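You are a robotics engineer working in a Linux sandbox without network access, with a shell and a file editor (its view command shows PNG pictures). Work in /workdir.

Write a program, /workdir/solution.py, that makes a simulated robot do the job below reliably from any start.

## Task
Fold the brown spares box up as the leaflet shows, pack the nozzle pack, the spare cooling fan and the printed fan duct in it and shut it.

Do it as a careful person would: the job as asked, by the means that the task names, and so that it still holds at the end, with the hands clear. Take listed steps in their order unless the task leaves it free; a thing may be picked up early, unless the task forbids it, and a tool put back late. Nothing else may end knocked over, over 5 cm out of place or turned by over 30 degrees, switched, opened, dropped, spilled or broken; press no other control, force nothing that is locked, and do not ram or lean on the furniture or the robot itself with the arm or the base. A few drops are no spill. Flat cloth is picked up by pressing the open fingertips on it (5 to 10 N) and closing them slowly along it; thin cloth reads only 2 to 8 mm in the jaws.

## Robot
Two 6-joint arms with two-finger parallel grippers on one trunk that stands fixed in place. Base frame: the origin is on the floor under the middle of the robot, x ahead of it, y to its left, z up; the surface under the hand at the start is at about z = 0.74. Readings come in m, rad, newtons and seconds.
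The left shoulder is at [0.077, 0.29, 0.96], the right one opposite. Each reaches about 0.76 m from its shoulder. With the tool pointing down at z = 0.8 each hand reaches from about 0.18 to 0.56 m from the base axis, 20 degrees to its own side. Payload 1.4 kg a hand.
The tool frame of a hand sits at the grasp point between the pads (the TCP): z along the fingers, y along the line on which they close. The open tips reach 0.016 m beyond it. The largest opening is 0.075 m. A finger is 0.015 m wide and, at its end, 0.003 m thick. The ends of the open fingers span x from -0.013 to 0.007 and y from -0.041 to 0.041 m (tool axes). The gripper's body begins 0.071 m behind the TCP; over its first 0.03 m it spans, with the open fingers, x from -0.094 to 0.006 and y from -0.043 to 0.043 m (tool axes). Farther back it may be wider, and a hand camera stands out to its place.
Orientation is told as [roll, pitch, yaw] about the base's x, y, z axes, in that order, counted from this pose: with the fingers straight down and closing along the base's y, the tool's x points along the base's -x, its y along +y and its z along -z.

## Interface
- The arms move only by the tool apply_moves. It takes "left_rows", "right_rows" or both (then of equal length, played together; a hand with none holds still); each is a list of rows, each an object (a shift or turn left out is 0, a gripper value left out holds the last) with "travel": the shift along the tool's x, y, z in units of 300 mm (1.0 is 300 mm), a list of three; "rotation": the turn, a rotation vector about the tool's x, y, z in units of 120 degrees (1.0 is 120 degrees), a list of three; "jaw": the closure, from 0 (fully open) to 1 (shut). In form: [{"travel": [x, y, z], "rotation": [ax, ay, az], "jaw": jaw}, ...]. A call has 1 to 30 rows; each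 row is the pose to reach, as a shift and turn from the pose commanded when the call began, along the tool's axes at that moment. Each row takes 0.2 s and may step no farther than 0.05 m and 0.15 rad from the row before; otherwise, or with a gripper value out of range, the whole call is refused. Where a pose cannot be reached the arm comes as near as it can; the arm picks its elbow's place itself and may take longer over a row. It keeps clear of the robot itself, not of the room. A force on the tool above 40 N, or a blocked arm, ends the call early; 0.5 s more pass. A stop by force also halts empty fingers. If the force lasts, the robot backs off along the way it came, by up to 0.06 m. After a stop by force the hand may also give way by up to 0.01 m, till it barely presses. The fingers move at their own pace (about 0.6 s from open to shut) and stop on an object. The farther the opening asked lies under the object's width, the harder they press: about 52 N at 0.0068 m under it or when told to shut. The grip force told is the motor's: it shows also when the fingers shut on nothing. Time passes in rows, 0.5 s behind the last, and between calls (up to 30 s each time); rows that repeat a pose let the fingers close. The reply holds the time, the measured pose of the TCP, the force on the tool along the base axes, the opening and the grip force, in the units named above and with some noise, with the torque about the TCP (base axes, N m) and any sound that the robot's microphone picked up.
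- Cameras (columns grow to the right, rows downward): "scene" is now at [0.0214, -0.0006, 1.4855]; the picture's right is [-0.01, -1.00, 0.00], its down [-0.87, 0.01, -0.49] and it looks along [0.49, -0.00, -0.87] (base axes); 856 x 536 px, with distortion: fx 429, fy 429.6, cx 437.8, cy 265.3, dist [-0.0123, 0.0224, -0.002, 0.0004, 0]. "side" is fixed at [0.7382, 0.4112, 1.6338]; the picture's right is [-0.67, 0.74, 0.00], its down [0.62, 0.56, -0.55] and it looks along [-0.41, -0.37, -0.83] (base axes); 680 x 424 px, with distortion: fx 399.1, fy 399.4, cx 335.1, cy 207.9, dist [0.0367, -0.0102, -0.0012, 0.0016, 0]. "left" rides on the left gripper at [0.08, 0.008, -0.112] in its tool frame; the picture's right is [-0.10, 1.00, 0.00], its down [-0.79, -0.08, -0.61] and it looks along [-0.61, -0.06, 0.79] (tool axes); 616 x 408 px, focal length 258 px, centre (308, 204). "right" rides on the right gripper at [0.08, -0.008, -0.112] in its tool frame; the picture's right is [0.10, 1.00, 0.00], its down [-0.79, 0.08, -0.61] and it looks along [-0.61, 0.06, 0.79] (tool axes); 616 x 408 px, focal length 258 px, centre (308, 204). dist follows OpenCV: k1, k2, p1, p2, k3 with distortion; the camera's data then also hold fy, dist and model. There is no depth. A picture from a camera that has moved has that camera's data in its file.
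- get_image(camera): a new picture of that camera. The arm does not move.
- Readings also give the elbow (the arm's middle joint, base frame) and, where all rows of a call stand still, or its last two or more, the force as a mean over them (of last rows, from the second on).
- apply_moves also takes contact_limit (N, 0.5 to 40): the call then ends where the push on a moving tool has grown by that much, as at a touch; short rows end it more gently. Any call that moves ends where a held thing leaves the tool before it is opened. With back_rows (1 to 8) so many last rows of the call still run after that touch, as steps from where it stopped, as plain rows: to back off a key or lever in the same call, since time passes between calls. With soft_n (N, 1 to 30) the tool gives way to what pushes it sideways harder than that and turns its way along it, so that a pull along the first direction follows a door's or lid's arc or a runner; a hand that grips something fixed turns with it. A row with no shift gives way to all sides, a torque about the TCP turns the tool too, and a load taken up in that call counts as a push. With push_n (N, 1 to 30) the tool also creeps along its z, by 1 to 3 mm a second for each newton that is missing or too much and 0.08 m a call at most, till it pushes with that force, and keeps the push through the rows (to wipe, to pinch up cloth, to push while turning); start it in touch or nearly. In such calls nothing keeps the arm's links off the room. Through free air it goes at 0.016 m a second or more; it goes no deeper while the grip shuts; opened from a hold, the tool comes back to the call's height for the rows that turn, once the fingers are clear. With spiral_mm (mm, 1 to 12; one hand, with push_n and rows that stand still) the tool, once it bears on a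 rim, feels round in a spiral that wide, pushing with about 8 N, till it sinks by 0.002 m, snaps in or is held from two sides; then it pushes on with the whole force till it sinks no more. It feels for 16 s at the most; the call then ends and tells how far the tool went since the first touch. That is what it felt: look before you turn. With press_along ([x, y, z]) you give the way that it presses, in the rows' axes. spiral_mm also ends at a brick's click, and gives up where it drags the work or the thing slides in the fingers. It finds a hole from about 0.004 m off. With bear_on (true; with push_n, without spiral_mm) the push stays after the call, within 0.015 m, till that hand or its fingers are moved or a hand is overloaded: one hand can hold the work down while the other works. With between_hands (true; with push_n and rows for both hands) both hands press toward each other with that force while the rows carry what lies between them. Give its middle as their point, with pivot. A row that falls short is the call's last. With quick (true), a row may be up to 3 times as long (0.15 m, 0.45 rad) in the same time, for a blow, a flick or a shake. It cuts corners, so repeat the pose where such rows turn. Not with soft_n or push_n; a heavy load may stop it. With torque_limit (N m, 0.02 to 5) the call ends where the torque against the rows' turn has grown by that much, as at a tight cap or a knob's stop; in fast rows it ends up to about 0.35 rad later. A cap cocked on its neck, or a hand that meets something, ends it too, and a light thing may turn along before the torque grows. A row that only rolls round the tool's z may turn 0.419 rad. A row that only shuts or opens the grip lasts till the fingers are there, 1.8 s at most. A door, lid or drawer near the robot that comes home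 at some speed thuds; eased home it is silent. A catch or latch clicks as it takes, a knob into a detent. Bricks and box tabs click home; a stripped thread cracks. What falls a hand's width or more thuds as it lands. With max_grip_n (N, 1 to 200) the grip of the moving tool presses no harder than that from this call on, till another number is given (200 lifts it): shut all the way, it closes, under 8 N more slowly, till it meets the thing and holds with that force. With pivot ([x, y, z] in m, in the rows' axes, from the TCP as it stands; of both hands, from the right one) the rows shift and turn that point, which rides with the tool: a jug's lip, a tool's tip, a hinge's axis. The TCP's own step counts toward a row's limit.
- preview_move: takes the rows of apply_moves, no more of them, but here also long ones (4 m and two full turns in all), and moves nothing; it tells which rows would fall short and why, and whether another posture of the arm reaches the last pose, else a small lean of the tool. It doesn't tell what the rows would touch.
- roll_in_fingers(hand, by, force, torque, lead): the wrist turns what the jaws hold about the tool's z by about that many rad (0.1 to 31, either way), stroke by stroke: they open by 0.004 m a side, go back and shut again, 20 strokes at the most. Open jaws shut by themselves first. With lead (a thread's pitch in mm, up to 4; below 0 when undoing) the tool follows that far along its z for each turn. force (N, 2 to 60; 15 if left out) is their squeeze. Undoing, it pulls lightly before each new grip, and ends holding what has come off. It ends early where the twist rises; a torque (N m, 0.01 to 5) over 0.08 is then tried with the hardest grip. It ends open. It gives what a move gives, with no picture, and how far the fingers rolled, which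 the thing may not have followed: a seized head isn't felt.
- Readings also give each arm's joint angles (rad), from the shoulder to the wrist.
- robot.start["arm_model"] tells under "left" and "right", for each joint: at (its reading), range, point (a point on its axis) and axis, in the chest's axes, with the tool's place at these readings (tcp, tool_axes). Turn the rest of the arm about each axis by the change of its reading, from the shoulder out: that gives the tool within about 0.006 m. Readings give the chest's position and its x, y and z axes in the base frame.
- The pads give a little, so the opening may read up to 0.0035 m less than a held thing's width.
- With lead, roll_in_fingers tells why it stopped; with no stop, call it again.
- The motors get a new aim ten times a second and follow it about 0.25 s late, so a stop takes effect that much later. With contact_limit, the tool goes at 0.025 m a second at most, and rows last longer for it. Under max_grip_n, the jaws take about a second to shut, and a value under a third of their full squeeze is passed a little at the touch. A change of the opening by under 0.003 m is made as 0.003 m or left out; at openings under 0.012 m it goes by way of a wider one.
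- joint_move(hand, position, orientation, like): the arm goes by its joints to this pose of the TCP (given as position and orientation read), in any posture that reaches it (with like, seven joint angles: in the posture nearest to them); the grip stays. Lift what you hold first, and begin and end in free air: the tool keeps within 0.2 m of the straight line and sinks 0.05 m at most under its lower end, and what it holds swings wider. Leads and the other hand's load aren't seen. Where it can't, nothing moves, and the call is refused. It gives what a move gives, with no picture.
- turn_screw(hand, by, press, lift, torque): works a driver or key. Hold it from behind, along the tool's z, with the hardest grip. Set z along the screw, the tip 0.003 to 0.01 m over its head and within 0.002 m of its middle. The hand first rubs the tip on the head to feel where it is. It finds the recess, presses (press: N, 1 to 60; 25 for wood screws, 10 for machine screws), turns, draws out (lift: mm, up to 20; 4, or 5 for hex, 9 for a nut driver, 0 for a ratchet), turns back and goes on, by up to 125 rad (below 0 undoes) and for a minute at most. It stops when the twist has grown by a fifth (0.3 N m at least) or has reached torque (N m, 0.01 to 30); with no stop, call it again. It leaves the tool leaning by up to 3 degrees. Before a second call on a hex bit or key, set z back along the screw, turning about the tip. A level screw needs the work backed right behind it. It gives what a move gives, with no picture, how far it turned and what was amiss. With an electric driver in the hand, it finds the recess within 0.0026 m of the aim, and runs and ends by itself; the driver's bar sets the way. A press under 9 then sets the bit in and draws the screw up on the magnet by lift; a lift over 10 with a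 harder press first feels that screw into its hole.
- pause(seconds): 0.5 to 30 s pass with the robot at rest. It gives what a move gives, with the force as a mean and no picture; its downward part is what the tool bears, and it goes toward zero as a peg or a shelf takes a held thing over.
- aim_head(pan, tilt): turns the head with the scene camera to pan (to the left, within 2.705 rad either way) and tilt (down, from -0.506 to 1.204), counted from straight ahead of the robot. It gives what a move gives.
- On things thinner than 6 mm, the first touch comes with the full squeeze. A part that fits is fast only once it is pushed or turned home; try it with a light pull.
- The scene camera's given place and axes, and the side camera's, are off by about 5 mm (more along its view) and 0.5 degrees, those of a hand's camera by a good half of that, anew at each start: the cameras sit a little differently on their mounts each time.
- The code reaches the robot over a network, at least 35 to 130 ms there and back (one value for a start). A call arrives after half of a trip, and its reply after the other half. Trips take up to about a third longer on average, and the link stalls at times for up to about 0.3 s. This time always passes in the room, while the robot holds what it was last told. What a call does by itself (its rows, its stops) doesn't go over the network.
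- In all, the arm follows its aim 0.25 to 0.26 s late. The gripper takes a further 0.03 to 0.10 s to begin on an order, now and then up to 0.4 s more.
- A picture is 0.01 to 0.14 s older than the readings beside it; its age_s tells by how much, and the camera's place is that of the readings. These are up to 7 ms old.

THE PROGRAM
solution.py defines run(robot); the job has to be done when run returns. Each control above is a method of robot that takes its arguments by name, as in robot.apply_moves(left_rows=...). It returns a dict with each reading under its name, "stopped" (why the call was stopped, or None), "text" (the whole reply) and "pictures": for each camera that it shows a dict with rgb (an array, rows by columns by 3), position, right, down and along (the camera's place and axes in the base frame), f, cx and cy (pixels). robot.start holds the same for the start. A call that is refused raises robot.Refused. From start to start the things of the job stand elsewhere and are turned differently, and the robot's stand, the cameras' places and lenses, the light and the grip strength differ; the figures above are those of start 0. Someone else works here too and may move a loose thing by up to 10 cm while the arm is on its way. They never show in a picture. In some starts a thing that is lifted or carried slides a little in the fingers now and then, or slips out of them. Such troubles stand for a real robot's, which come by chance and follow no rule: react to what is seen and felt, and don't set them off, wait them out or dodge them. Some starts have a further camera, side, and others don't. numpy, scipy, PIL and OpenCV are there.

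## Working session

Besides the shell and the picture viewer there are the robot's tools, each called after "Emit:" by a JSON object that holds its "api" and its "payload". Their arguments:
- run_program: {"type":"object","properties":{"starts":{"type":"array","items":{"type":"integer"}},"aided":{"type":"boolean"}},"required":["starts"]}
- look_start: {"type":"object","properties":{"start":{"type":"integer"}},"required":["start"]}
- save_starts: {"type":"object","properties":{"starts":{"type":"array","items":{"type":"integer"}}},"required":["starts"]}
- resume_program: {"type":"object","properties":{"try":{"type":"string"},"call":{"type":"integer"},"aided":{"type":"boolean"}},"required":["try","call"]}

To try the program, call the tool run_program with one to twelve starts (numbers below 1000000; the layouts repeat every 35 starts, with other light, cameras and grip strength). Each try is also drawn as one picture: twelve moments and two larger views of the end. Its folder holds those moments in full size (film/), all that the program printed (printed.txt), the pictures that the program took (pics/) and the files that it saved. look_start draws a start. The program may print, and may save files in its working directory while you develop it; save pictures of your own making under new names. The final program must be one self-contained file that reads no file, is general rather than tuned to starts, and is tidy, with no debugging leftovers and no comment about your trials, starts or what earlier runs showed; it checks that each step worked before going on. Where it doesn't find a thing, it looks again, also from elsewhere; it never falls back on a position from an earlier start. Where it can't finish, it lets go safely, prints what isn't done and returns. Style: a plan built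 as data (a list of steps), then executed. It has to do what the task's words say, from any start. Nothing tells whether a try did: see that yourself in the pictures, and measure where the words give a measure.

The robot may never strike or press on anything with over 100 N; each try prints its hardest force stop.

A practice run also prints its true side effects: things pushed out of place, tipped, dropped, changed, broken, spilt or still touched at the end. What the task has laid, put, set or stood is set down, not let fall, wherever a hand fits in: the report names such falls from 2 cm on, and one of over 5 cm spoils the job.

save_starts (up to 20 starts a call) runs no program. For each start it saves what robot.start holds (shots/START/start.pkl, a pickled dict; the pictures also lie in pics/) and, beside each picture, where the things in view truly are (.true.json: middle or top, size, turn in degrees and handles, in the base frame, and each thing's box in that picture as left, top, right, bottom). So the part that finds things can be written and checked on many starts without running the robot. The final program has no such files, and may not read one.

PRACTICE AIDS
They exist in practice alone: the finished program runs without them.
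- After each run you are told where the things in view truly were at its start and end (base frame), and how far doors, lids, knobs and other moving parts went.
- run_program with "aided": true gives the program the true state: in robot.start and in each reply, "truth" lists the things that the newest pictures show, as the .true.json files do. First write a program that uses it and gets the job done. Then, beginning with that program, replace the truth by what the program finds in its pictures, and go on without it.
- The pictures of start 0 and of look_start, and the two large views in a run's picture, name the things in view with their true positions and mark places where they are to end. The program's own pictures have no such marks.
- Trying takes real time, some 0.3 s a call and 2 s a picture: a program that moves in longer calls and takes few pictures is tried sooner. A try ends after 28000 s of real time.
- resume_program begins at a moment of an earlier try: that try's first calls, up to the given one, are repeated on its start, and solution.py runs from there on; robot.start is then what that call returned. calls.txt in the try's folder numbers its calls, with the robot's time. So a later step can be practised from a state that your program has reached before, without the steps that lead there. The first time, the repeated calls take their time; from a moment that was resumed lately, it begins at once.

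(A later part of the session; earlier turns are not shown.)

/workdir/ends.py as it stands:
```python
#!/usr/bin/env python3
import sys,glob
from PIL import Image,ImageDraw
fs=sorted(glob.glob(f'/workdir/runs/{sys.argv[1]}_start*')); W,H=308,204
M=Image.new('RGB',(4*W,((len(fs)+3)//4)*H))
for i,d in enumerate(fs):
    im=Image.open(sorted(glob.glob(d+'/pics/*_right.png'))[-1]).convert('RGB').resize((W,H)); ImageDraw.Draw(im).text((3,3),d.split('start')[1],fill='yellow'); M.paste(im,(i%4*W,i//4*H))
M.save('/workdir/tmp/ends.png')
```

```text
truly, at the start (base frame, m): brown spares box middle [0.437, 0.344, 0.741], turned 22.0 degrees; nozzle pack middle [0.508, -0.01, 0.758], turned -35.0 degrees; brown spares box inside top [0.436, 0.345, 0.743], turned 22.0 degrees; spare cooling fan middle [0.41, -0.149, 0.759], turned -35.0 degrees; printed fan duct middle [0.459, -0.079, 0.759], turned -35.0 degrees; brown spares box left front ear middle [0.37, 0.214, 0.741], turned to -0.0 degrees (shut 90.0, open 0.0); brown spares box left side middle [0.334, 0.302, 0.741], turned to 0.0 degrees (shut 90.0, open 0.0); brown spares box front wall middle [0.472, 0.257, 0.741], turned to -0.0 degrees (shut 90.0, open 0.0); brown spares box wall top middle [0.483, 0.231, 0.741], turned to -0.0 degrees (shut 90.0, open 0.0); brown spares box inner wall middle [0.493, 0.206, 0.741], turned to -0.0 degrees (shut 90.0, open 0.0); brown spares box left back ear middle [0.299, 0.388, 0.741], turned to 0.0 degrees (shut 90.0, open 0.0); brown spares box back wall middle [0.401, 0.43, 0.741], turned to -0.0 degrees (shut 90.0, open 0.0); brown spares box right front ear middle [0.575, 0.298, 0.741], turned to -0.0 degrees (shut 90.0, open 0.0); brown spares box right side middle [0.54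, 0.386, 0.741], turned to -0.0 degrees (shut 90.0, open 0.0); brown spares box left lid wing middle [0.274, 0.477, 0.741], turned to 0.0 degrees (shut 90.0, open 0.0); brown spares box lid middle [0.368, 0.512, 0.741], turned to -0.0 degrees (shut 90.0, open 0.0)
truly, at the end (base frame, m): brown spares box middle [0.406, 0.171, 0.741], turned 0.0 degrees; nozzle pack middle [0.407, 0.136, 0.752], turned 2.0 degrees; brown spares box inside top [0.406, 0.172, 0.743], turned 0.0 degrees; spare cooling fan middle [0.438, 0.204, 0.753], turned 1.0 degrees; printed fan duct middle [0.377, 0.213, 0.753], turned 89.0 degrees; brown spares box left back ear middle [0.346, 0.236, 0.766], turned to 89.7 degrees (shut 90.0, open 0.0); brown spares box back wall middle [0.405, 0.241, 0.766], turned to 87.7 degrees (shut 90.0, open 0.0); brown spares box right back ear middle [0.465, 0.237, 0.766], turned to 89.7 degrees (shut 90.0, open 0.0); brown spares box lid middle [0.406, 0.178, 0.787], turned to 95.3 degrees (shut 90.0, open 0.0); brown spares box left lid wing middle [0.327, 0.175, 0.769], turned to 98.4 degrees (shut 90.0, open 0.0); brown spares box left side middle [0.319, 0.17, 0.766], turned to 89.8 degrees (shut 90.0, open 0.0); brown spares box right lid wing middle [0.484, 0.176, 0.769], turned to 100.8 degrees (shut 90.0, open 0.0); brown spares box right side middle [0.493, 0.171, 0.766], turned to 89.8 degrees (shut 90.0, open 0.0); brown spares box wall top middle [0.406, 0.105, 0.79], turned to 90.7 degrees (shut 90.0, open 0.0)
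truly, parts that move: brown spares box left front ear turns from 90 (shut) to 0 (open) degrees: -0 at the start, -16.5 to 154.3 on the way, 89.6 at the end; brown spares box left side turns from 90 (shut) to 0 (open) degrees: 0 at the start, 0 to 142.1 on the way, 89.8 at the end; brown spares box front wall turns from 90 (shut) to 0 (open) degrees: -0 at the start, -0.1 to 90.6 on the way, 89.4 at the end; brown spares box wall top turns from 90 (shut) to 0 (open) degrees: -0 at the start, -0 to 93 on the way, 90.7 at the end; brown spares box inner wall turns from 90 (shut) to 0 (open) degrees: -0 at the start, -0 to 155.1 on the way, 88.5 at the end; brown spares box left back ear turns from 90 (shut) to 0 (open) degrees: 0 at the start, -16.5 to 154.8 on the way, 89.7 at the end; brown spares box back wall turns from 90 (shut) to 0 (open) degrees: -0 at the start, -0.7 to 90.6 on the way, 87.7 at the end; brown spares box right front ear turns from 90 (shut) to 0 (open) degrees: -0 at the start, -20.7 to 154.1 on the way, 89.6 at the end
The box is folded, packed and shut.

start 297: the program ran to its end; ended at 1569 s after 529 calls; force stops 0; side effects: none; picture: runs/120_start297/film.png
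truly, at the start (base frame, m): brown spares box middle [0.494, 0.134, 0.741], turned 25.0 degrees; nozzle pack middle [0.429, -0.167, 0.758], turned 25.0 degrees; brown spares box inside top [0.494, 0.136, 0.743], turned 25.0 degrees; spare cooling fan middle [0.5, -0.321, 0.759], turned 25.0 degrees; printed fan duct middle [0.464, -0.244, 0.759], turned 25.0 degrees; spares order board middle [0.466, -0.249, 0.744], turned 25.0 degrees; brown spares box left side middle [0.394, 0.087, 0.741], turned to -0.0 degrees (shut 90.0, open 0.0); brown spares box left back ear middle [0.354, 0.172, 0.741], turned to 0.0 degrees (shut 90.0, open 0.0); brown spares box left front ear middle [0.434, 0.001, 0.741], turned to -0.0 degrees (shut 90.0, open 0.0); brown spares box left lid wing middle [0.325, 0.26, 0.741], turned to 0.0 degrees (shut 90.0, open 0.0); brown spares box inner wall middle [0.557, -0.001, 0.741], turned to 0.0 degrees (shut 90.0, open 0.0); brown spares box back wall middle [0.455, 0.219, 0.741], turned to -0.0 degrees (shut 90.0, open 0.0); brown spares box wall top middle [0.546, 0.024, 0.741], turned to -0.0 degrees (shut 90.0, open 0.0); brown spares box front wall middle [0.534, 0.049, 0.741], turned to -0.0 degrees (shut 90.0, open 0.0); brown spares box lid middle [0.417, 0.299, 0.741], turned to -0.0 degrees (shut 90.0, open 0.0); brown spares box lid flap middle [0.382, 0.375, 0.741], turned to 0.0 degrees (shut 90.0, open 0.0)
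truly, at the end (base frame, m): brown spares box middle [0.406, 0.141, 0.741], turned 1.0 degrees; nozzle pack middle [0.406, 0.11, 0.752], turned -179.0 degrees; brown spares box inside top [0.406, 0.143, 0.743], turned 1.0 degrees; spare cooling fan middle [0.44, 0.186, 0.753], turned 180.0 degrees; printed fan duct middle [0.376, 0.182, 0.753], turned -178.0 degrees; brown spares box left back ear middle [0.346, 0.206, 0.766], turned to 89.6 degrees (shut 90.0, open 0.0); brown spares box back wall middle [0.405, 0.211, 0.766], turned to 87.7 degrees (shut 90.0, open 0.0); spares order board middle [0.467, -0.249, 0.744], turned 25.0 degrees; brown spares box right back ear middle [0.464, 0.208, 0.766], turned to 89.5 degrees (shut 90.0, open 0.0); brown spares box lid middle [0.406, 0.148, 0.787], turned to 95.1 degrees (shut 90.0, open 0.0); brown spares box left lid wing middle [0.327, 0.144, 0.769], turned to 98.8 degrees (shut 90.0, open 0.0); brown spares box left side middle [0.32, 0.139, 0.766], turned to 89.7 degrees (shut 90.0, open 0.0); brown spares box right lid wing middle [0.485, 0.147, 0.769], turned to 99.2 degrees (shut 90.0, open 0.0)
truly, parts that move: brown spares box left side turns from 90 (shut) to 0 (open) degrees: -0 at the start, -0 to 148.2 on the way, 89.7 at the end; brown spares box left back ear turns from 90 (shut) to 0 (open) degrees: 0 at the start, -27.8 to 154.2 on the way, 89.6 at the end; brown spares box left front ear turns from 90 (shut) to 0 (open) degrees: -0 at the start, -27.8 to 154.7 on the way, 89.6 at the end; brown spares box left lid wing turns from 90 (shut) to 0 (open) degrees: 0 at the start, 0 to 166.1 on the way, 98.8 at the end; brown spares box inner wall turns from 90 (shut) to 0 (open) degrees: 0 at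 the start, 0 to 155 on the way, 90.9 at the end; brown spares box back wall turns from 90 (shut) to 0 (open) degrees: -0 at the start, -1.3 to 90.6 on the way, 87.7 at the end; brown spares box wall top turns from 90 (shut) to 0 (open) degrees: -0 at the start, -0.1 to 90 on the way, 88.2 at the end; brown spares box front wall turns from 90 (shut) to 0 (open) degrees: -0 at the start, -0.2 to 91.1 on the way, 89.4 at the end
pack the cooling fan: the fingers have missed the cooling fan
The box is folded, packed and shut.

start 298: the program ran to its end; ended at 1464 s after 502 calls; force stops 0; side effects: none; picture: runs/120_start298/film.png
truly, at the start (base frame, m): brown spares box middle [0.442, 0.288, 0.741], turned 171.0 degrees; nozzle pack middle [0.515, -0.105, 0.758], turned -94.0 degrees; brown spares box inside top [0.442, 0.287, 0.743], turned 171.0 degrees; spare cooling fan middle [0.346, -0.092, 0.759], turned -94.0 degrees; printed fan duct middle [0.43, -0.099, 0.759], turned -94.0 degrees; brown spares box right back ear middle [0.318, 0.214, 0.741], turned to 0.0 degrees (shut 90.0, open 0.0); brown spares box right lid wing middle [0.314, 0.121, 0.741], turned to 0.0 degrees (shut 90.0, open 0.0); brown spares box back wall middle [0.427, 0.196, 0.741], turned to -0.0 degrees (shut 90.0, open 0.0); brown spares box right side middle [0.332, 0.306, 0.741], turned to -0.0 degrees (shut 90.0, open 0.0); brown spares box lid middle [0.413, 0.108, 0.741], turned to 0.0 degrees (shut 90.0, open 0.0); brown spares box right front ear middle [0.347, 0.399, 0.741], turned to -0.0 degrees (shut 90.0, open 0.0); brown spares box lid flap middle [0.4, 0.025, 0.741], turned to 0.0 degrees (shut 90.0, open 0.0); brown spares box left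 back ear middle [0.537, 0.179, 0.741], turned to 0.0 degrees (shut 90.0, open 0.0); brown spares box front wall middle [0.456, 0.381, 0.741], turned to -0.0 degrees (shut 90.0, open 0.0); brown spares box left lid wing middle [0.512, 0.09, 0.741], turned to 0.0 degrees (shut 90.0, open 0.0); brown spares box left side middle [0.552, 0.271, 0.741], turned to -0.0 degrees (shut 90.0, open 0.0)
truly, at the end (base frame, m): brown spares box middle [0.409, 0.143, 0.741], turned 3.0 degrees; nozzle pack middle [0.408, 0.113, 0.752], turned 3.0 degrees; brown spares box inside top [0.409, 0.144, 0.743], turned 3.0 degrees; spare cooling fan middle [0.438, 0.18, 0.753], turned -89.0 degrees; printed fan duct middle [0.374, 0.18, 0.753], turned -86.0 degrees; brown spares box left back ear middle [0.346, 0.205, 0.766], turned to 89.5 degrees (shut 90.0, open 0.0); brown spares box back wall middle [0.405, 0.213, 0.766], turned to 87.7 degrees (shut 90.0, open 0.0); brown spares box right back ear middle [0.464, 0.212, 0.766], turned to 89.5 degrees (shut 90.0, open 0.0); brown spares box lid middle [0.408, 0.15, 0.787], turned to 95.3 degrees (shut 90.0, open 0.0); brown spares box left lid wing middle [0.33, 0.143, 0.769], turned to 101.0 degrees (shut 90.0, open 0.0); brown spares box left side middle [0.322, 0.138, 0.766], turned to 89.7 degrees (shut 90.0, open 0.0); brown spares box right lid wing middle [0.487, 0.152, 0.769], turned to 101.3 degrees (shut 90.0, open 0.0)
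truly, parts that move: brown spares box right back ear turns from 90 (shut) to 0 (open) degrees: 0 at the start, -21.2 to 154.1 on the way, 89.5 at the end; brown spares box right lid wing turns from 90 (shut) to 0 (open) degrees: 0 at the start, 0 to 170.3 on the way, 101.3 at the end; brown spares box back wall turns from 90 (shut) to 0 (open) degrees: -0 at the start, -1 to 90.6 on the way, 87.7 at the end; brown spares box right side turns from 90 (shut) to 0 (open) degrees: -0 at the start, -0 to 145.6 on the way, 89.7 at the end; brown spares box lid turns from 90 (shut) to 0 (open) degrees: 0 at the start, 0 to 95.3 on the way, 95.3 at the end; brown spares box right front ear turns from 90 (shut) to 0 (open) degrees: -0 at the start, -20.9 to 154.1 on the way, 89.6 at the end; brown spares box lid flap turns from 90 (shut) to 0 (open) degrees: 0 at the start, 0 to 112 on the way, 84.4 at the end; brown spares box left back ear turns from 90 (shut) to 0 (open) degrees: 0 at the start, -17 to 154.3 on the way, 89.5 at the end
The box is folded, packed and shut.

start 299: the program ran to its end; ended at 1654 s after 551 calls; force stops 0; side effects: none; picture: runs/120_start299/film.png
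truly, at the start (base frame, m): brown spares box middle [0.53, 0.062, 0.741], turned 38.0 degrees; nozzle pack middle [0.605, -0.226, 0.758], turned -73.0 degrees; brown spares box inside top [0.529, 0.064, 0.743], turned 38.0 degrees; spare cooling fan middle [0.442, -0.275, 0.759], turned -73.0 degrees; printed fan duct middle [0.523, -0.25, 0.759], turned -73.0 degrees; brown spares box left lid wing middle [0.337, 0.146, 0.741], turned to 0.0 degrees (shut 90.0, open 0.0); brown spares box left back ear middle [0.385, 0.067, 0.741], turned to 0.0 degrees (shut 90.0, open 0.0); brown spares box lid middle [0.417, 0.206, 0.741], turned to -0.0 degrees (shut 90.0, open 0.0); brown spares box back wall middle [0.472, 0.136, 0.741], turned to -0.0 degrees (shut 90.0, open 0.0); spares order board middle [0.518, -0.252, 0.744], turned -73.0 degrees; brown spares box left side middle [0.443, -0.006, 0.741], turned to 0.0 degrees (shut 90.0, open 0.0); brown spares box lid flap middle [0.366, 0.272, 0.741], turned to 0.0 degrees (shut 90.0, open 0.0); brown spares box left front ear middle [0.501, -0.081, 0.741], turned to -0.0 degrees (shut 90.0, open 0.0); brown spares box right lid wing middle [0.495, 0.27, 0.741], turned to 0.0 degrees (shut 90.0, open 0.0); brown spares box right back ear middle [0.56, 0.204, 0.741], turned to 0.0 degrees (shut 90.0, open 0.0); brown spares box front wall middle [0.588, -0.011, 0.741], turned to -0.0 degrees (shut 90.0, open 0.0)
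truly, at the end (base frame, m): brown spares box middle [0.438, 0.141, 0.741], turned 2.0 degrees; nozzle pack middle [0.438, 0.113, 0.752], turned 1.0 degrees; brown spares box inside top [0.438, 0.143, 0.743], turned 2.0 degrees; spare cooling fan middle [0.469, 0.17, 0.753], turned 0.0 degrees; printed fan duct middle [0.41, 0.175, 0.753], turned 90.0 degrees; brown spares box left back ear middle [0.377, 0.205, 0.766], turned to 90.2 degrees (shut 90.0, open 0.0); spares order board middle [0.519, -0.252, 0.744], turned -73.0 degrees; brown spares box back wall middle [0.436, 0.211, 0.766], turned to 87.7 degrees (shut 90.0, open 0.0); brown spares box right back ear middle [0.495, 0.208, 0.766], turned to 90.0 degrees (shut 90.0, open 0.0); brown spares box lid middle [0.438, 0.148, 0.788], turned to 94.5 degrees (shut 90.0, open 0.0); brown spares box left lid wing middle [0.359, 0.143, 0.77], turned to 98.3 degrees (shut 90.0, open 0.0); brown spares box left side middle [0.351, 0.138, 0.766], turned to 89.7 degrees (shut 90.0, open 0.0)
truly, parts that move: brown spares box left lid wing turns from 90 (shut) to 0 (open) degrees: 0 at the start, 0 to 167 on the way, 98.3 at the end; brown spares box left back ear turns from 90 (shut) to 0 (open) degrees: 0 at the start, -25.8 to 153.9 on the way, 90.2 at the end; brown spares box lid turns from 90 (shut) to 0 (open) degrees: -0 at the start, -0.1 to 95 on the way, 94.5 at the end; brown spares box back wall turns from 90 (shut) to 0 (open) degrees: -0 at the start, -0.8 to 90.6 on the way, 87.7 at the end; brown spares box left side turns from 90 (shut) to 0 (open) degrees: 0 at the start, 0 to 147.1 on the way, 89.7 at the end; brown spares box lid flap turns from 90 (shut) to 0 (open) degrees: 0 at the start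, 0 to 108.8 on the way, 85.2 at the end; brown spares box left front ear turns from 90 (shut) to 0 (open) degrees: -0 at the start, -25.5 to 151.5 on the way, 89.6 at the end; brown spares box right lid wing turns from 90 (shut) to 0 (open) degrees: 0 at the start, 0 to 169.1 on the way, 100.4 at the end
The box is folded, packed and shut.

start 300: the program ran to its end; ended at 1426 s after 490 calls; force stops 0; side effects: none; picture: runs/120_start300/film.png
truly, at the start (base frame, m): brown spares box middle [0.383, 0.153, 0.741], turned 21.0 degrees; nozzle pack middle [0.484, -0.141, 0.758], turned 49.0 degrees; brown spares box inside top [0.382, 0.155, 0.743], turned 21.0 degrees; spare cooling fan middle [0.612, -0.253, 0.759], turned 49.0 degrees; printed fan duct middle [0.548, -0.197, 0.759], turned 49.0 degrees; brown spares box left side middle [0.279, 0.114, 0.741], turned to 0.0 degrees (shut 90.0, open 0.0); brown spares box left back ear middle [0.246, 0.201, 0.741], turned to 0.0 degrees (shut 90.0, open 0.0); brown spares box left front ear middle [0.312, 0.025, 0.741], turned to -0.0 degrees (shut 90.0, open 0.0); brown spares box back wall middle [0.35, 0.241, 0.741], turned to -0.0 degrees (shut 90.0, open 0.0); brown spares box front wall middle [0.416, 0.065, 0.741], turned to -0.0 degrees (shut 90.0, open 0.0); brown spares box wall top middle [0.426, 0.039, 0.741], turned to -0.0 degrees (shut 90.0, open 0.0); brown spares box inner wall middle [0.435, 0.014, 0.741], turned to -0.0 degrees (shut 90.0, open 0.0); brown spares box left lid wing middle [0.224, 0.291, 0.741], turned to 0.0 degrees (shut 90.0, open 0.0); brown spares box right side middle [0.487, 0.192, 0.741], turned to -0.0 degrees (shut 90.0, open 0.0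); brown spares box lid middle [0.319, 0.324, 0.741], turned to -0.0 degrees (shut 90.0, open 0.0); brown spares box right back ear middle [0.454, 0.279, 0.741], turned to 0.0 degrees (shut 90.0, open 0.0)
truly, at the end (base frame, m): brown spares box middle [0.401, 0.134, 0.741], turned 4.0 degrees; nozzle pack middle [0.402, 0.108, 0.752], turned -177.0 degrees; brown spares box inside top [0.401, 0.136, 0.743], turned 4.0 degrees; spare cooling fan middle [0.432, 0.178, 0.753], turned -177.0 degrees; printed fan duct middle [0.369, 0.173, 0.753], turned -177.0 degrees; brown spares box back wall middle [0.396, 0.204, 0.766], turned to 87.6 degrees (shut 90.0, open 0.0); brown spares box left back ear middle [0.338, 0.196, 0.766], turned to 89.4 degrees (shut 90.0, open 0.0); brown spares box right back ear middle [0.456, 0.204, 0.766], turned to 89.4 degrees (shut 90.0, open 0.0); brown spares box lid middle [0.401, 0.141, 0.787], turned to 95.3 degrees (shut 90.0, open 0.0); brown spares box left lid wing middle [0.322, 0.134, 0.769], turned to 98.1 degrees (shut 90.0, open 0.0); brown spares box left side middle [0.315, 0.128, 0.766], turned to 89.8 degrees (shut 90.0, open 0.0); brown spares box right lid wing middle [0.48, 0.144, 0.769], turned to 98.8 degrees (shut 90.0, open 0.0); brown spares box right side middle [0.488, 0.14, 0.766], turned to 89.8 degrees (shut 90.0, open 0.0)
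truly, parts that move: brown spares box left side turns from 90 (shut) to 0 (open) degrees: 0 at the start, 0 to 144.4 on the way, 89.8 at the end; brown spares box left back ear turns from 90 (shut) to 0 (open) degrees: 0 at the start, -18.6 to 154.7 on the way, 89.4 at the end; brown spares box left front ear turns from 90 (shut) to 0 (open) degrees: -0 at the start, -18.2 to 154.6 on the way, 89.6 at the end; brown spares box back wall turns from 90 (shut) to 0 (open) degrees: -0 at the start, -1 to 90.6 on the way, 87.6 at the end; brown spares box front wall turns from 90 (shut) to 0 (open) degrees: -0 at the start, -0.1 to 91 on the way, 89.4 at the end; brown spares box wall top turns from 90 (shut) to 0 (open) degrees: -0 at the start, -0 to 92.3 on the way, 90.1 at the end; brown spares box inner wall turns from 90 (shut) to 0 (open) degrees: -0 at the start, -0 to 154.7 on the way, 89.2 at the end; brown spares box left lid wing turns from 90 (shut) to 0 (open) degrees: 0 at the start, 0 to 165.6 on the way, 98.1 at the end
The box is folded, packed and shut.

start 301: the program ran to its end; ended at 1576 s after 526 calls; force stops 0; side effects: none; picture: runs/120_start301/film.png
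truly, at the start (base frame, m): brown spares box middle [0.391, 0.098, 0.741], turned -22.0 degrees; nozzle pack middle [0.469, -0.228, 0.758], turned 69.0 degrees; brown spares box inside top [0.392, 0.099, 0.743], turned -22.0 degrees; spare cooling fan middle [0.628, -0.288, 0.759], turned 69.0 degrees; printed fan duct middle [0.549, -0.258, 0.759], turned 69.0 degrees; brown spares box left side middle [0.288, 0.139, 0.741], turned to -0.0 degrees (shut 90.0, open 0.0); brown spares box left front ear middle [0.253, 0.051, 0.741], turned to -0.0 degrees (shut 90.0, open 0.0); brown spares box front wall middle [0.356, 0.011, 0.741], turned to -0.0 degrees (shut 90.0, open 0.0); brown spares box wall top middle [0.346, -0.015, 0.741], turned to -0.0 degrees (shut 90.0, open 0.0); brown spares box inner wall middle [0.336, -0.041, 0.741], turned to 0.0 degrees (shut 90.0, open 0.0); brown spares box left back ear middle [0.323, 0.226, 0.741], turned to 0.0 degrees (shut 90.0, open 0.0); brown spares box back wall middle [0.426, 0.185, 0.741], turned to -0.0 degrees (shut 90.0, open 0.0); brown spares box right side middle [0.494, 0.056, 0.741], turned to -0.0 degrees (shut 90.0, open 0.0); brown spares box right front ear middle [0.459, -0.032, 0.741], turned to -0.0 degrees (shut 90.0, open 0.0); brown spares box right back ear middle [0.529, 0.143, 0.741], turned to 0.0 degrees (shut 90.0, open 0.0); brown spares box left lid wing middle [0.367, 0.307, 0.741], turned to 0.0 degrees (shut 90.0, open 0.0)
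truly, at the end (base frame, m): brown spares box middle [0.411, 0.148, 0.741], turned -2.0 degrees; nozzle pack middle [0.408, 0.132, 0.752], turned -179.0 degrees; brown spares box inside top [0.411, 0.149, 0.743], turned -2.0 degrees; spare cooling fan middle [0.447, 0.189, 0.753], turned 178.0 degrees; printed fan duct middle [0.38, 0.185, 0.753], turned 88.0 degrees; brown spares box left back ear middle [0.354, 0.216, 0.766], turned to 89.5 degrees (shut 90.0, open 0.0); brown spares box back wall middle [0.414, 0.218, 0.766], turned to 87.5 degrees (shut 90.0, open 0.0); brown spares box right back ear middle [0.472, 0.211, 0.766], turned to 89.5 degrees (shut 90.0, open 0.0); spares order board middle [0.556, -0.259, 0.744], turned 69.0 degrees; brown spares box left lid wing middle [0.332, 0.155, 0.771], turned to 99.3 degrees (shut 90.0, open 0.0); brown spares box lid middle [0.411, 0.155, 0.79], turned to 93.3 degrees (shut 90.0, open 0.0); brown spares box left side middle [0.325, 0.151, 0.766], turned to 89.8 degrees (shut 90.0, open 0.0); yellow towel middle [0.675, 0.589, 0.765], its own corners [[0.705, 0.689, 0.748], [0.605, 0.608, 0.741], [0.649, 0.468, 0.743], [0.724, 0.636, 0.755]], 20% lying open; brown spares box right lid wing middle [0.49, 0.149, 0.771], turned to 101.0 degrees (shut 90.0, open 0.0)
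truly, parts that move: brown spares box left side turns from 90 (shut) to 0 (open) degrees: -0 at the start, -0 to 146.7 on the way, 89.8 at the end; brown spares box left front ear turns from 90 (shut) to 0 (open) degrees: -0 at the start, -24.3 to 154 on the way, 89.6 at the end; brown spares box front wall turns from 90 (shut) to 0 (open) degrees: -0 at the start, -0.1 to 90.7 on the way, 89.4 at the end; brown spares box wall top turns from 90 (shut) to 0 (open) degrees: -0 at the start, -0 to 93.9 on the way, 91.3 at the end; brown spares box inner wall turns from 90 (shut) to 0 (open) degrees: 0 at the start, 0 to 154.7 on the way, 87.8 at the end; brown spares box left back ear turns from 90 (shut) to 0 (open) degrees: 0 at the start, -24.7 to 154.1 on the way, 89.5 at the end; brown spares box back wall turns from 90 (shut) to 0 (open) degrees: -0 at the start, -1.3 to 90.6 on the way, 87.5 at the end; brown spares box right side turns from 90 (shut) to 0 (open) degrees: -0 at the start, -0 to 154.8 on the way, 90.3 at the end
The box is folded, packed and shut.

start 302: the program ran to its end; ended at 1432 s after 489 calls; force stops 1, the hardest at 40 N; side effects: none; picture: runs/120_start302/film.png
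truly, at the start (base frame, m): brown spares box middle [0.457, 0.184, 0.741], turned 11.0 degrees; nozzle pack middle [0.7, -0.148, 0.758], turned -119.0 degrees; brown spares box inside top [0.457, 0.186, 0.743], turned 11.0 degrees; spare cooling fan middle [0.551, -0.067, 0.759], turned -119.0 degrees; printed fan duct middle [0.625, -0.108, 0.759], turned -119.0 degrees; brown spares box left side middle [0.348, 0.164, 0.741], turned to -0.0 degrees (shut 90.0, open 0.0); brown spares box left back ear middle [0.331, 0.256, 0.741], turned to 0.0 degrees (shut 90.0, open 0.0); brown spares box left front ear middle [0.365, 0.071, 0.741], turned to -0.0 degrees (shut 90.0, open 0.0); brown spares box back wall middle [0.44, 0.277, 0.741], turned to -0.0 degrees (shut 90.0, open 0.0); brown spares box front wall middle [0.474, 0.092, 0.741], turned to -0.0 degrees (shut 90.0, open 0.0); brown spares box left lid wing middle [0.325, 0.348, 0.741], turned to 0.0 degrees (shut 90.0, open 0.0); brown spares box wall top middle [0.479, 0.065, 0.741], turned to -0.0 degrees (shut 90.0, open 0.0); brown spares box inner wall middle [0.485, 0.038, 0.741], turned to 0.0 degrees (shut 90.0, open 0.0); brown spares box lid middle [0.424, 0.364, 0.741], turned to -0.0 degrees (shut 90.0, open 0.0); brown spares box right side middle [0.566, 0.205, 0.741], turned to -0.0 degrees (shut 90.0, open 0.0); brown spares box right back ear middle [0.549, 0.296, 0.741], turned to 0.0 degrees (shut 90.0, open 0.0)
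truly, at the end (base frame, m): brown spares box middle [0.395, 0.142, 0.741], turned -1.0 degrees; nozzle pack middle [0.395, 0.131, 0.752], turned -8.0 degrees; brown spares box inside top [0.395, 0.144, 0.743], turned -1.0 degrees; spare cooling fan middle [0.427, 0.169, 0.753], turned -91.0 degrees; printed fan duct middle [0.367, 0.186, 0.753], turned -89.0 degrees; brown spares box left back ear middle [0.337, 0.209, 0.766], turned to 89.6 degrees (shut 90.0, open 0.0); brown spares box back wall middle [0.396, 0.212, 0.766], turned to 87.6 degrees (shut 90.0, open 0.0); brown spares box right back ear middle [0.455, 0.207, 0.766], turned to 89.7 degrees (shut 90.0, open 0.0); brown spares box lid middle [0.395, 0.149, 0.788], turned to 94.6 degrees (shut 90.0, open 0.0); brown spares box left lid wing middle [0.316, 0.148, 0.77], turned to 99.9 degrees (shut 90.0, open 0.0); brown spares box left side middle [0.309, 0.143, 0.766], turned to 89.7 degrees (shut 90.0, open 0.0); brown spares box right lid wing middle [0.474, 0.146, 0.77], turned to 98.8 degrees (shut 90.0, open 0.0)
truly, parts that move: brown spares box left side turns from 90 (shut) to 0 (open) degrees: -0 at the start, -0 to 140.2 on the way, 89.7 at the end; brown spares box left back ear turns from 90 (shut) to 0 (open) degrees: 0 at the start, -12 to 154.7 on the way, 89.6 at the end; brown spares box left front ear turns from 90 (shut) to 0 (open) degrees: -0 at the start, -12 to 155.7 on the way, 89.6 at the end; brown spares box back wall turns from 90 (shut) to 0 (open) degrees: -0 at the start, -0.6 to 90.6 on the way, 87.6 at the end; brown spares box front wall turns from 90 (shut) to 0 (open) degrees: -0 at the start, -0.3 to 90.6 on the way, 89.4 at the end; brown spares box left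 lid wing turns from 90 (shut) to 0 (open) degrees: 0 at the start, 0 to 168.3 on the way, 99.9 at the end; brown spares box wall top turns from 90 (shut) to 0 (open) degrees: -0 at the start, -0.2 to 92.8 on the way, 91.1 at the end; brown spares box inner wall turns from 90 (shut) to 0 (open) degrees: 0 at the start, 0 to 154.8 on the way, 88 at the end
The box is folded, packed and shut.

start 303: the program ran to its end; ended at 1484 s after 508 calls; force stops 0; side effects: none; picture: runs/120_start303/film.png
truly, at the start (base frame, m): brown spares box middle [0.432, 0.263, 0.741], turned -28.0 degrees; nozzle pack middle [0.557, -0.033, 0.758], turned -45.0 degrees; brown spares box inside top [0.433, 0.264, 0.743], turned -28.0 degrees; spare cooling fan middle [0.437, -0.153, 0.759], turned -45.0 degrees; printed fan duct middle [0.497, -0.093, 0.759], turned -45.0 degrees; spares order board middle [0.493, -0.097, 0.744], turned -45.0 degrees; brown spares box left front ear middle [0.29, 0.23, 0.741], turned to -0.0 degrees (shut 90.0, open 0.0); brown spares box inner wall middle [0.363, 0.131, 0.741], turned to 0.0 degrees (shut 90.0, open 0.0); brown spares box wall top middle [0.376, 0.155, 0.741], turned to -0.0 degrees (shut 90.0, open 0.0); brown spares box front wall middle [0.389, 0.18, 0.741], turned to -0.0 degrees (shut 90.0, open 0.0); brown spares box left side middle [0.334, 0.314, 0.741], turned to -0.0 degrees (shut 90.0, open 0.0); brown spares box right front ear middle [0.486, 0.127, 0.741], turned to -0.0 degrees (shut 90.0, open 0.0); brown spares box right side middle [0.531, 0.211, 0.741], turned to -0.0 degrees (shut 90.0, open 0.0); brown spares box left back ear middle [0.377, 0.397, 0.741], turned to 0.0 degrees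 (shut 90.0, open 0.0); brown spares box back wall middle [0.476, 0.346, 0.741], turned to -0.0 degrees (shut 90.0, open 0.0); brown spares box right back ear middle [0.574, 0.294, 0.741], turned to 0.0 degrees (shut 90.0, open 0.0)
truly, at the end (base frame, m): brown spares box middle [0.401, 0.145, 0.741], turned 2.0 degrees; nozzle pack middle [0.401, 0.119, 0.752], turned 0.0 degrees; brown spares box inside top [0.401, 0.147, 0.743], turned 2.0 degrees; spare cooling fan middle [0.431, 0.182, 0.753], turned 1.0 degrees; printed fan duct middle [0.368, 0.186, 0.753], turned 90.0 degrees; brown spares box left back ear middle [0.34, 0.21, 0.766], turned to 89.4 degrees (shut 90.0, open 0.0); brown spares box back wall middle [0.399, 0.216, 0.766], turned to 87.7 degrees (shut 90.0, open 0.0); brown spares box right back ear middle [0.458, 0.213, 0.766], turned to 89.5 degrees (shut 90.0, open 0.0); brown spares box lid middle [0.4, 0.152, 0.787], turned to 95.3 degrees (shut 90.0, open 0.0); brown spares box left lid wing middle [0.321, 0.148, 0.769], turned to 99.0 degrees (shut 90.0, open 0.0); brown spares box left side middle [0.314, 0.143, 0.766], turned to 89.8 degrees (shut 90.0, open 0.0); brown spares box right lid wing middle [0.48, 0.153, 0.769], turned to 98.8 degrees (shut 90.0, open 0.0)
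truly, parts that move: brown spares box left front ear turns from 90 (shut) to 0 (open) degrees: -0 at the start, -27.8 to 153.9 on the way, 89.6 at the end; brown spares box inner wall turns from 90 (shut) to 0 (open) degrees: 0 at the start, 0 to 154.8 on the way, 87.2 at the end; brown spares box wall top turns from 90 (shut) to 0 (open) degrees: -0 at the start, -0 to 94.2 on the way, 92 at the end; brown spares box front wall turns from 90 (shut) to 0 (open) degrees: -0 at the start, -0.1 to 90.7 on the way, 89.4 at the end; brown spares box left side turns from 90 (shut) to 0 (open) degrees: -0 at the start, -0 to 148.2 on the way, 89.8 at the end; brown spares box right front ear turns from 90 (shut) to 0 (open) degrees: -0 at the start, -54.1 to 154 on the way, 89.6 at the end; brown spares box right side turns from 90 (shut) to 0 (open) degrees: -0 at the start, -0 to 153.3 on the way, 90.3 at the end; brown spares box left back ear turns from 90 (shut) to 0 (open) degrees: 0 at the start, -27.9 to 154.4 on the way, 89.4 at the end
The box is folded, packed and shut.

start 304: the program ran to its end; ended at 1664 s after 552 calls; force stops 1, the hardest at 40 N; side effects: none; picture: runs/120_start304/film.png
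truly, at the start (base frame, m): brown spares box middle [0.508, 0.24, 0.741], turned -16.0 degrees; nozzle pack middle [0.499, -0.07, 0.758], turned 14.0 degrees; brown spares box inside top [0.508, 0.242, 0.743], turned -16.0 degrees; spare cooling fan middle [0.541, -0.235, 0.759], turned 14.0 degrees; printed fan duct middle [0.52, -0.152, 0.759], turned 14.0 degrees; brown spares box left front ear middle [0.375, 0.179, 0.741], turned to -0.0 degrees (shut 90.0, open 0.0); brown spares box left side middle [0.401, 0.27, 0.741], turned to -0.0 degrees (shut 90.0, open 0.0); brown spares box front wall middle [0.482, 0.15, 0.741], turned to -0.0 degrees (shut 90.0, open 0.0); brown spares box wall top middle [0.475, 0.123, 0.741], turned to -0.0 degrees (shut 90.0, open 0.0); brown spares box inner wall middle [0.467, 0.097, 0.741], turned to 0.0 degrees (shut 90.0, open 0.0); brown spares box left back ear middle [0.426, 0.36, 0.741], turned to 0.0 degrees (shut 90.0, open 0.0); brown spares box back wall middle [0.533, 0.331, 0.741], turned to -0.0 degrees (shut 90.0, open 0.0); brown spares box right front ear middle [0.589, 0.119, 0.741], turned to -0.0 degrees (shut 90.0, open 0.0); brown spares box right side middle [0.615, 0.21, 0.741], turned to -0.0 degrees (shut 90.0, open 0.0); brown spares box left lid wing middle [0.461, 0.446, 0.741], turned to 0.0 degrees (shut 90.0, open 0.0); brown spares box lid middle [0.557, 0.416, 0.741], turned to -0.0 degrees (shut 90.0, open 0.0)
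truly, at the end (base frame, m): brown spares box middle [0.452, 0.139, 0.741], turned -2.0 degrees; nozzle pack middle [0.451, 0.113, 0.752], turned -1.0 degrees; brown spares box inside top [0.452, 0.141, 0.743], turned -2.0 degrees; spare cooling fan middle [0.486, 0.171, 0.753], turned 88.0 degrees; printed fan duct middle [0.424, 0.181, 0.753], turned 87.0 degrees; brown spares box left back ear middle [0.396, 0.207, 0.766], turned to 89.5 degrees (shut 90.0, open 0.0); brown spares box back wall middle [0.454, 0.209, 0.766], turned to 87.7 degrees (shut 90.0, open 0.0); brown spares box right back ear middle [0.513, 0.203, 0.766], turned to 89.6 degrees (shut 90.0, open 0.0); brown spares box left lid wing middle [0.373, 0.147, 0.769], turned to 98.0 degrees (shut 90.0, open 0.0); brown spares box left side middle [0.366, 0.142, 0.766], turned to 90.3 degrees (shut 90.0, open 0.0); brown spares box lid middle [0.452, 0.146, 0.787], turned to 95.3 degrees (shut 90.0, open 0.0)
truly, parts that move: brown spares box left front ear turns from 90 (shut) to 0 (open) degrees: -0 at the start, -58.9 to 154.4 on the way, 89.6 at the end; brown spares box left side turns from 90 (shut) to 0 (open) degrees: -0 at the start, -0 to 155.3 on the way, 90.3 at the end; brown spares box front wall turns from 90 (shut) to 0 (open) degrees: -0 at the start, -0.1 to 90.7 on the way, 89.4 at the end; brown spares box wall top turns from 90 (shut) to 0 (open) degrees: -0 at the start, -0 to 94.1 on the way, 91.8 at the end; brown spares box inner wall turns from 90 (shut) to 0 (open) degrees: 0 at the start, 0 to 154.9 on the way, 87.4 at the end; brown spares box left back ear turns from 90 (shut) to 0 (open) degrees: 0 at the start, -58.9 to 154.6 on the way, 89.5 at the end; brown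 spares box back wall turns from 90 (shut) to 0 (open) degrees: -0 at the start, -2.4 to 90.6 on the way, 87.7 at the end; brown spares box right front ear turns from 90 (shut) to 0 (open) degrees: -0 at the start, -20.8 to 154.1 on the way, 89.6 at the end
The box is folded, packed and shut.
```

```bash
cd /workdir && cmp solution.py final_ctx18b.py && echo same && wc -l solution.py && ./ends.py 120 && ls -la tmp/ends.png && ls
```

```text
same
2472 solution.py
-rw-r--r-- 1 agent agent 1058952 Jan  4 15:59 tmp/ends.png
__pycache__
build.sh
dev
ends.py
exp
final.py
final_ctx13.py
final_ctx14.py
final_ctx16a.py
final_ctx17a.py
final_ctx17b.py
final_ctx17c.py
final_ctx18a.py
final_ctx18b.py
l.sh
last.sh
lg.sh
mont.py
pics
q.sh
runs
shots
sm.py
solution.py
src
src_ctx10a
src_ctx11a
src_ctx12a
src_ctx13a
src_ctx13b
src_ctx14
src_ctx15a
src_ctx16_stray
src_ctx16a
src_ctx17a
src_ctx17b
src_ctx17c
src_ctx18a
src_ctx18b
src_ctx6
src_ctx8
src_ctx9
start0
sub.py
tmp
v.sh
```

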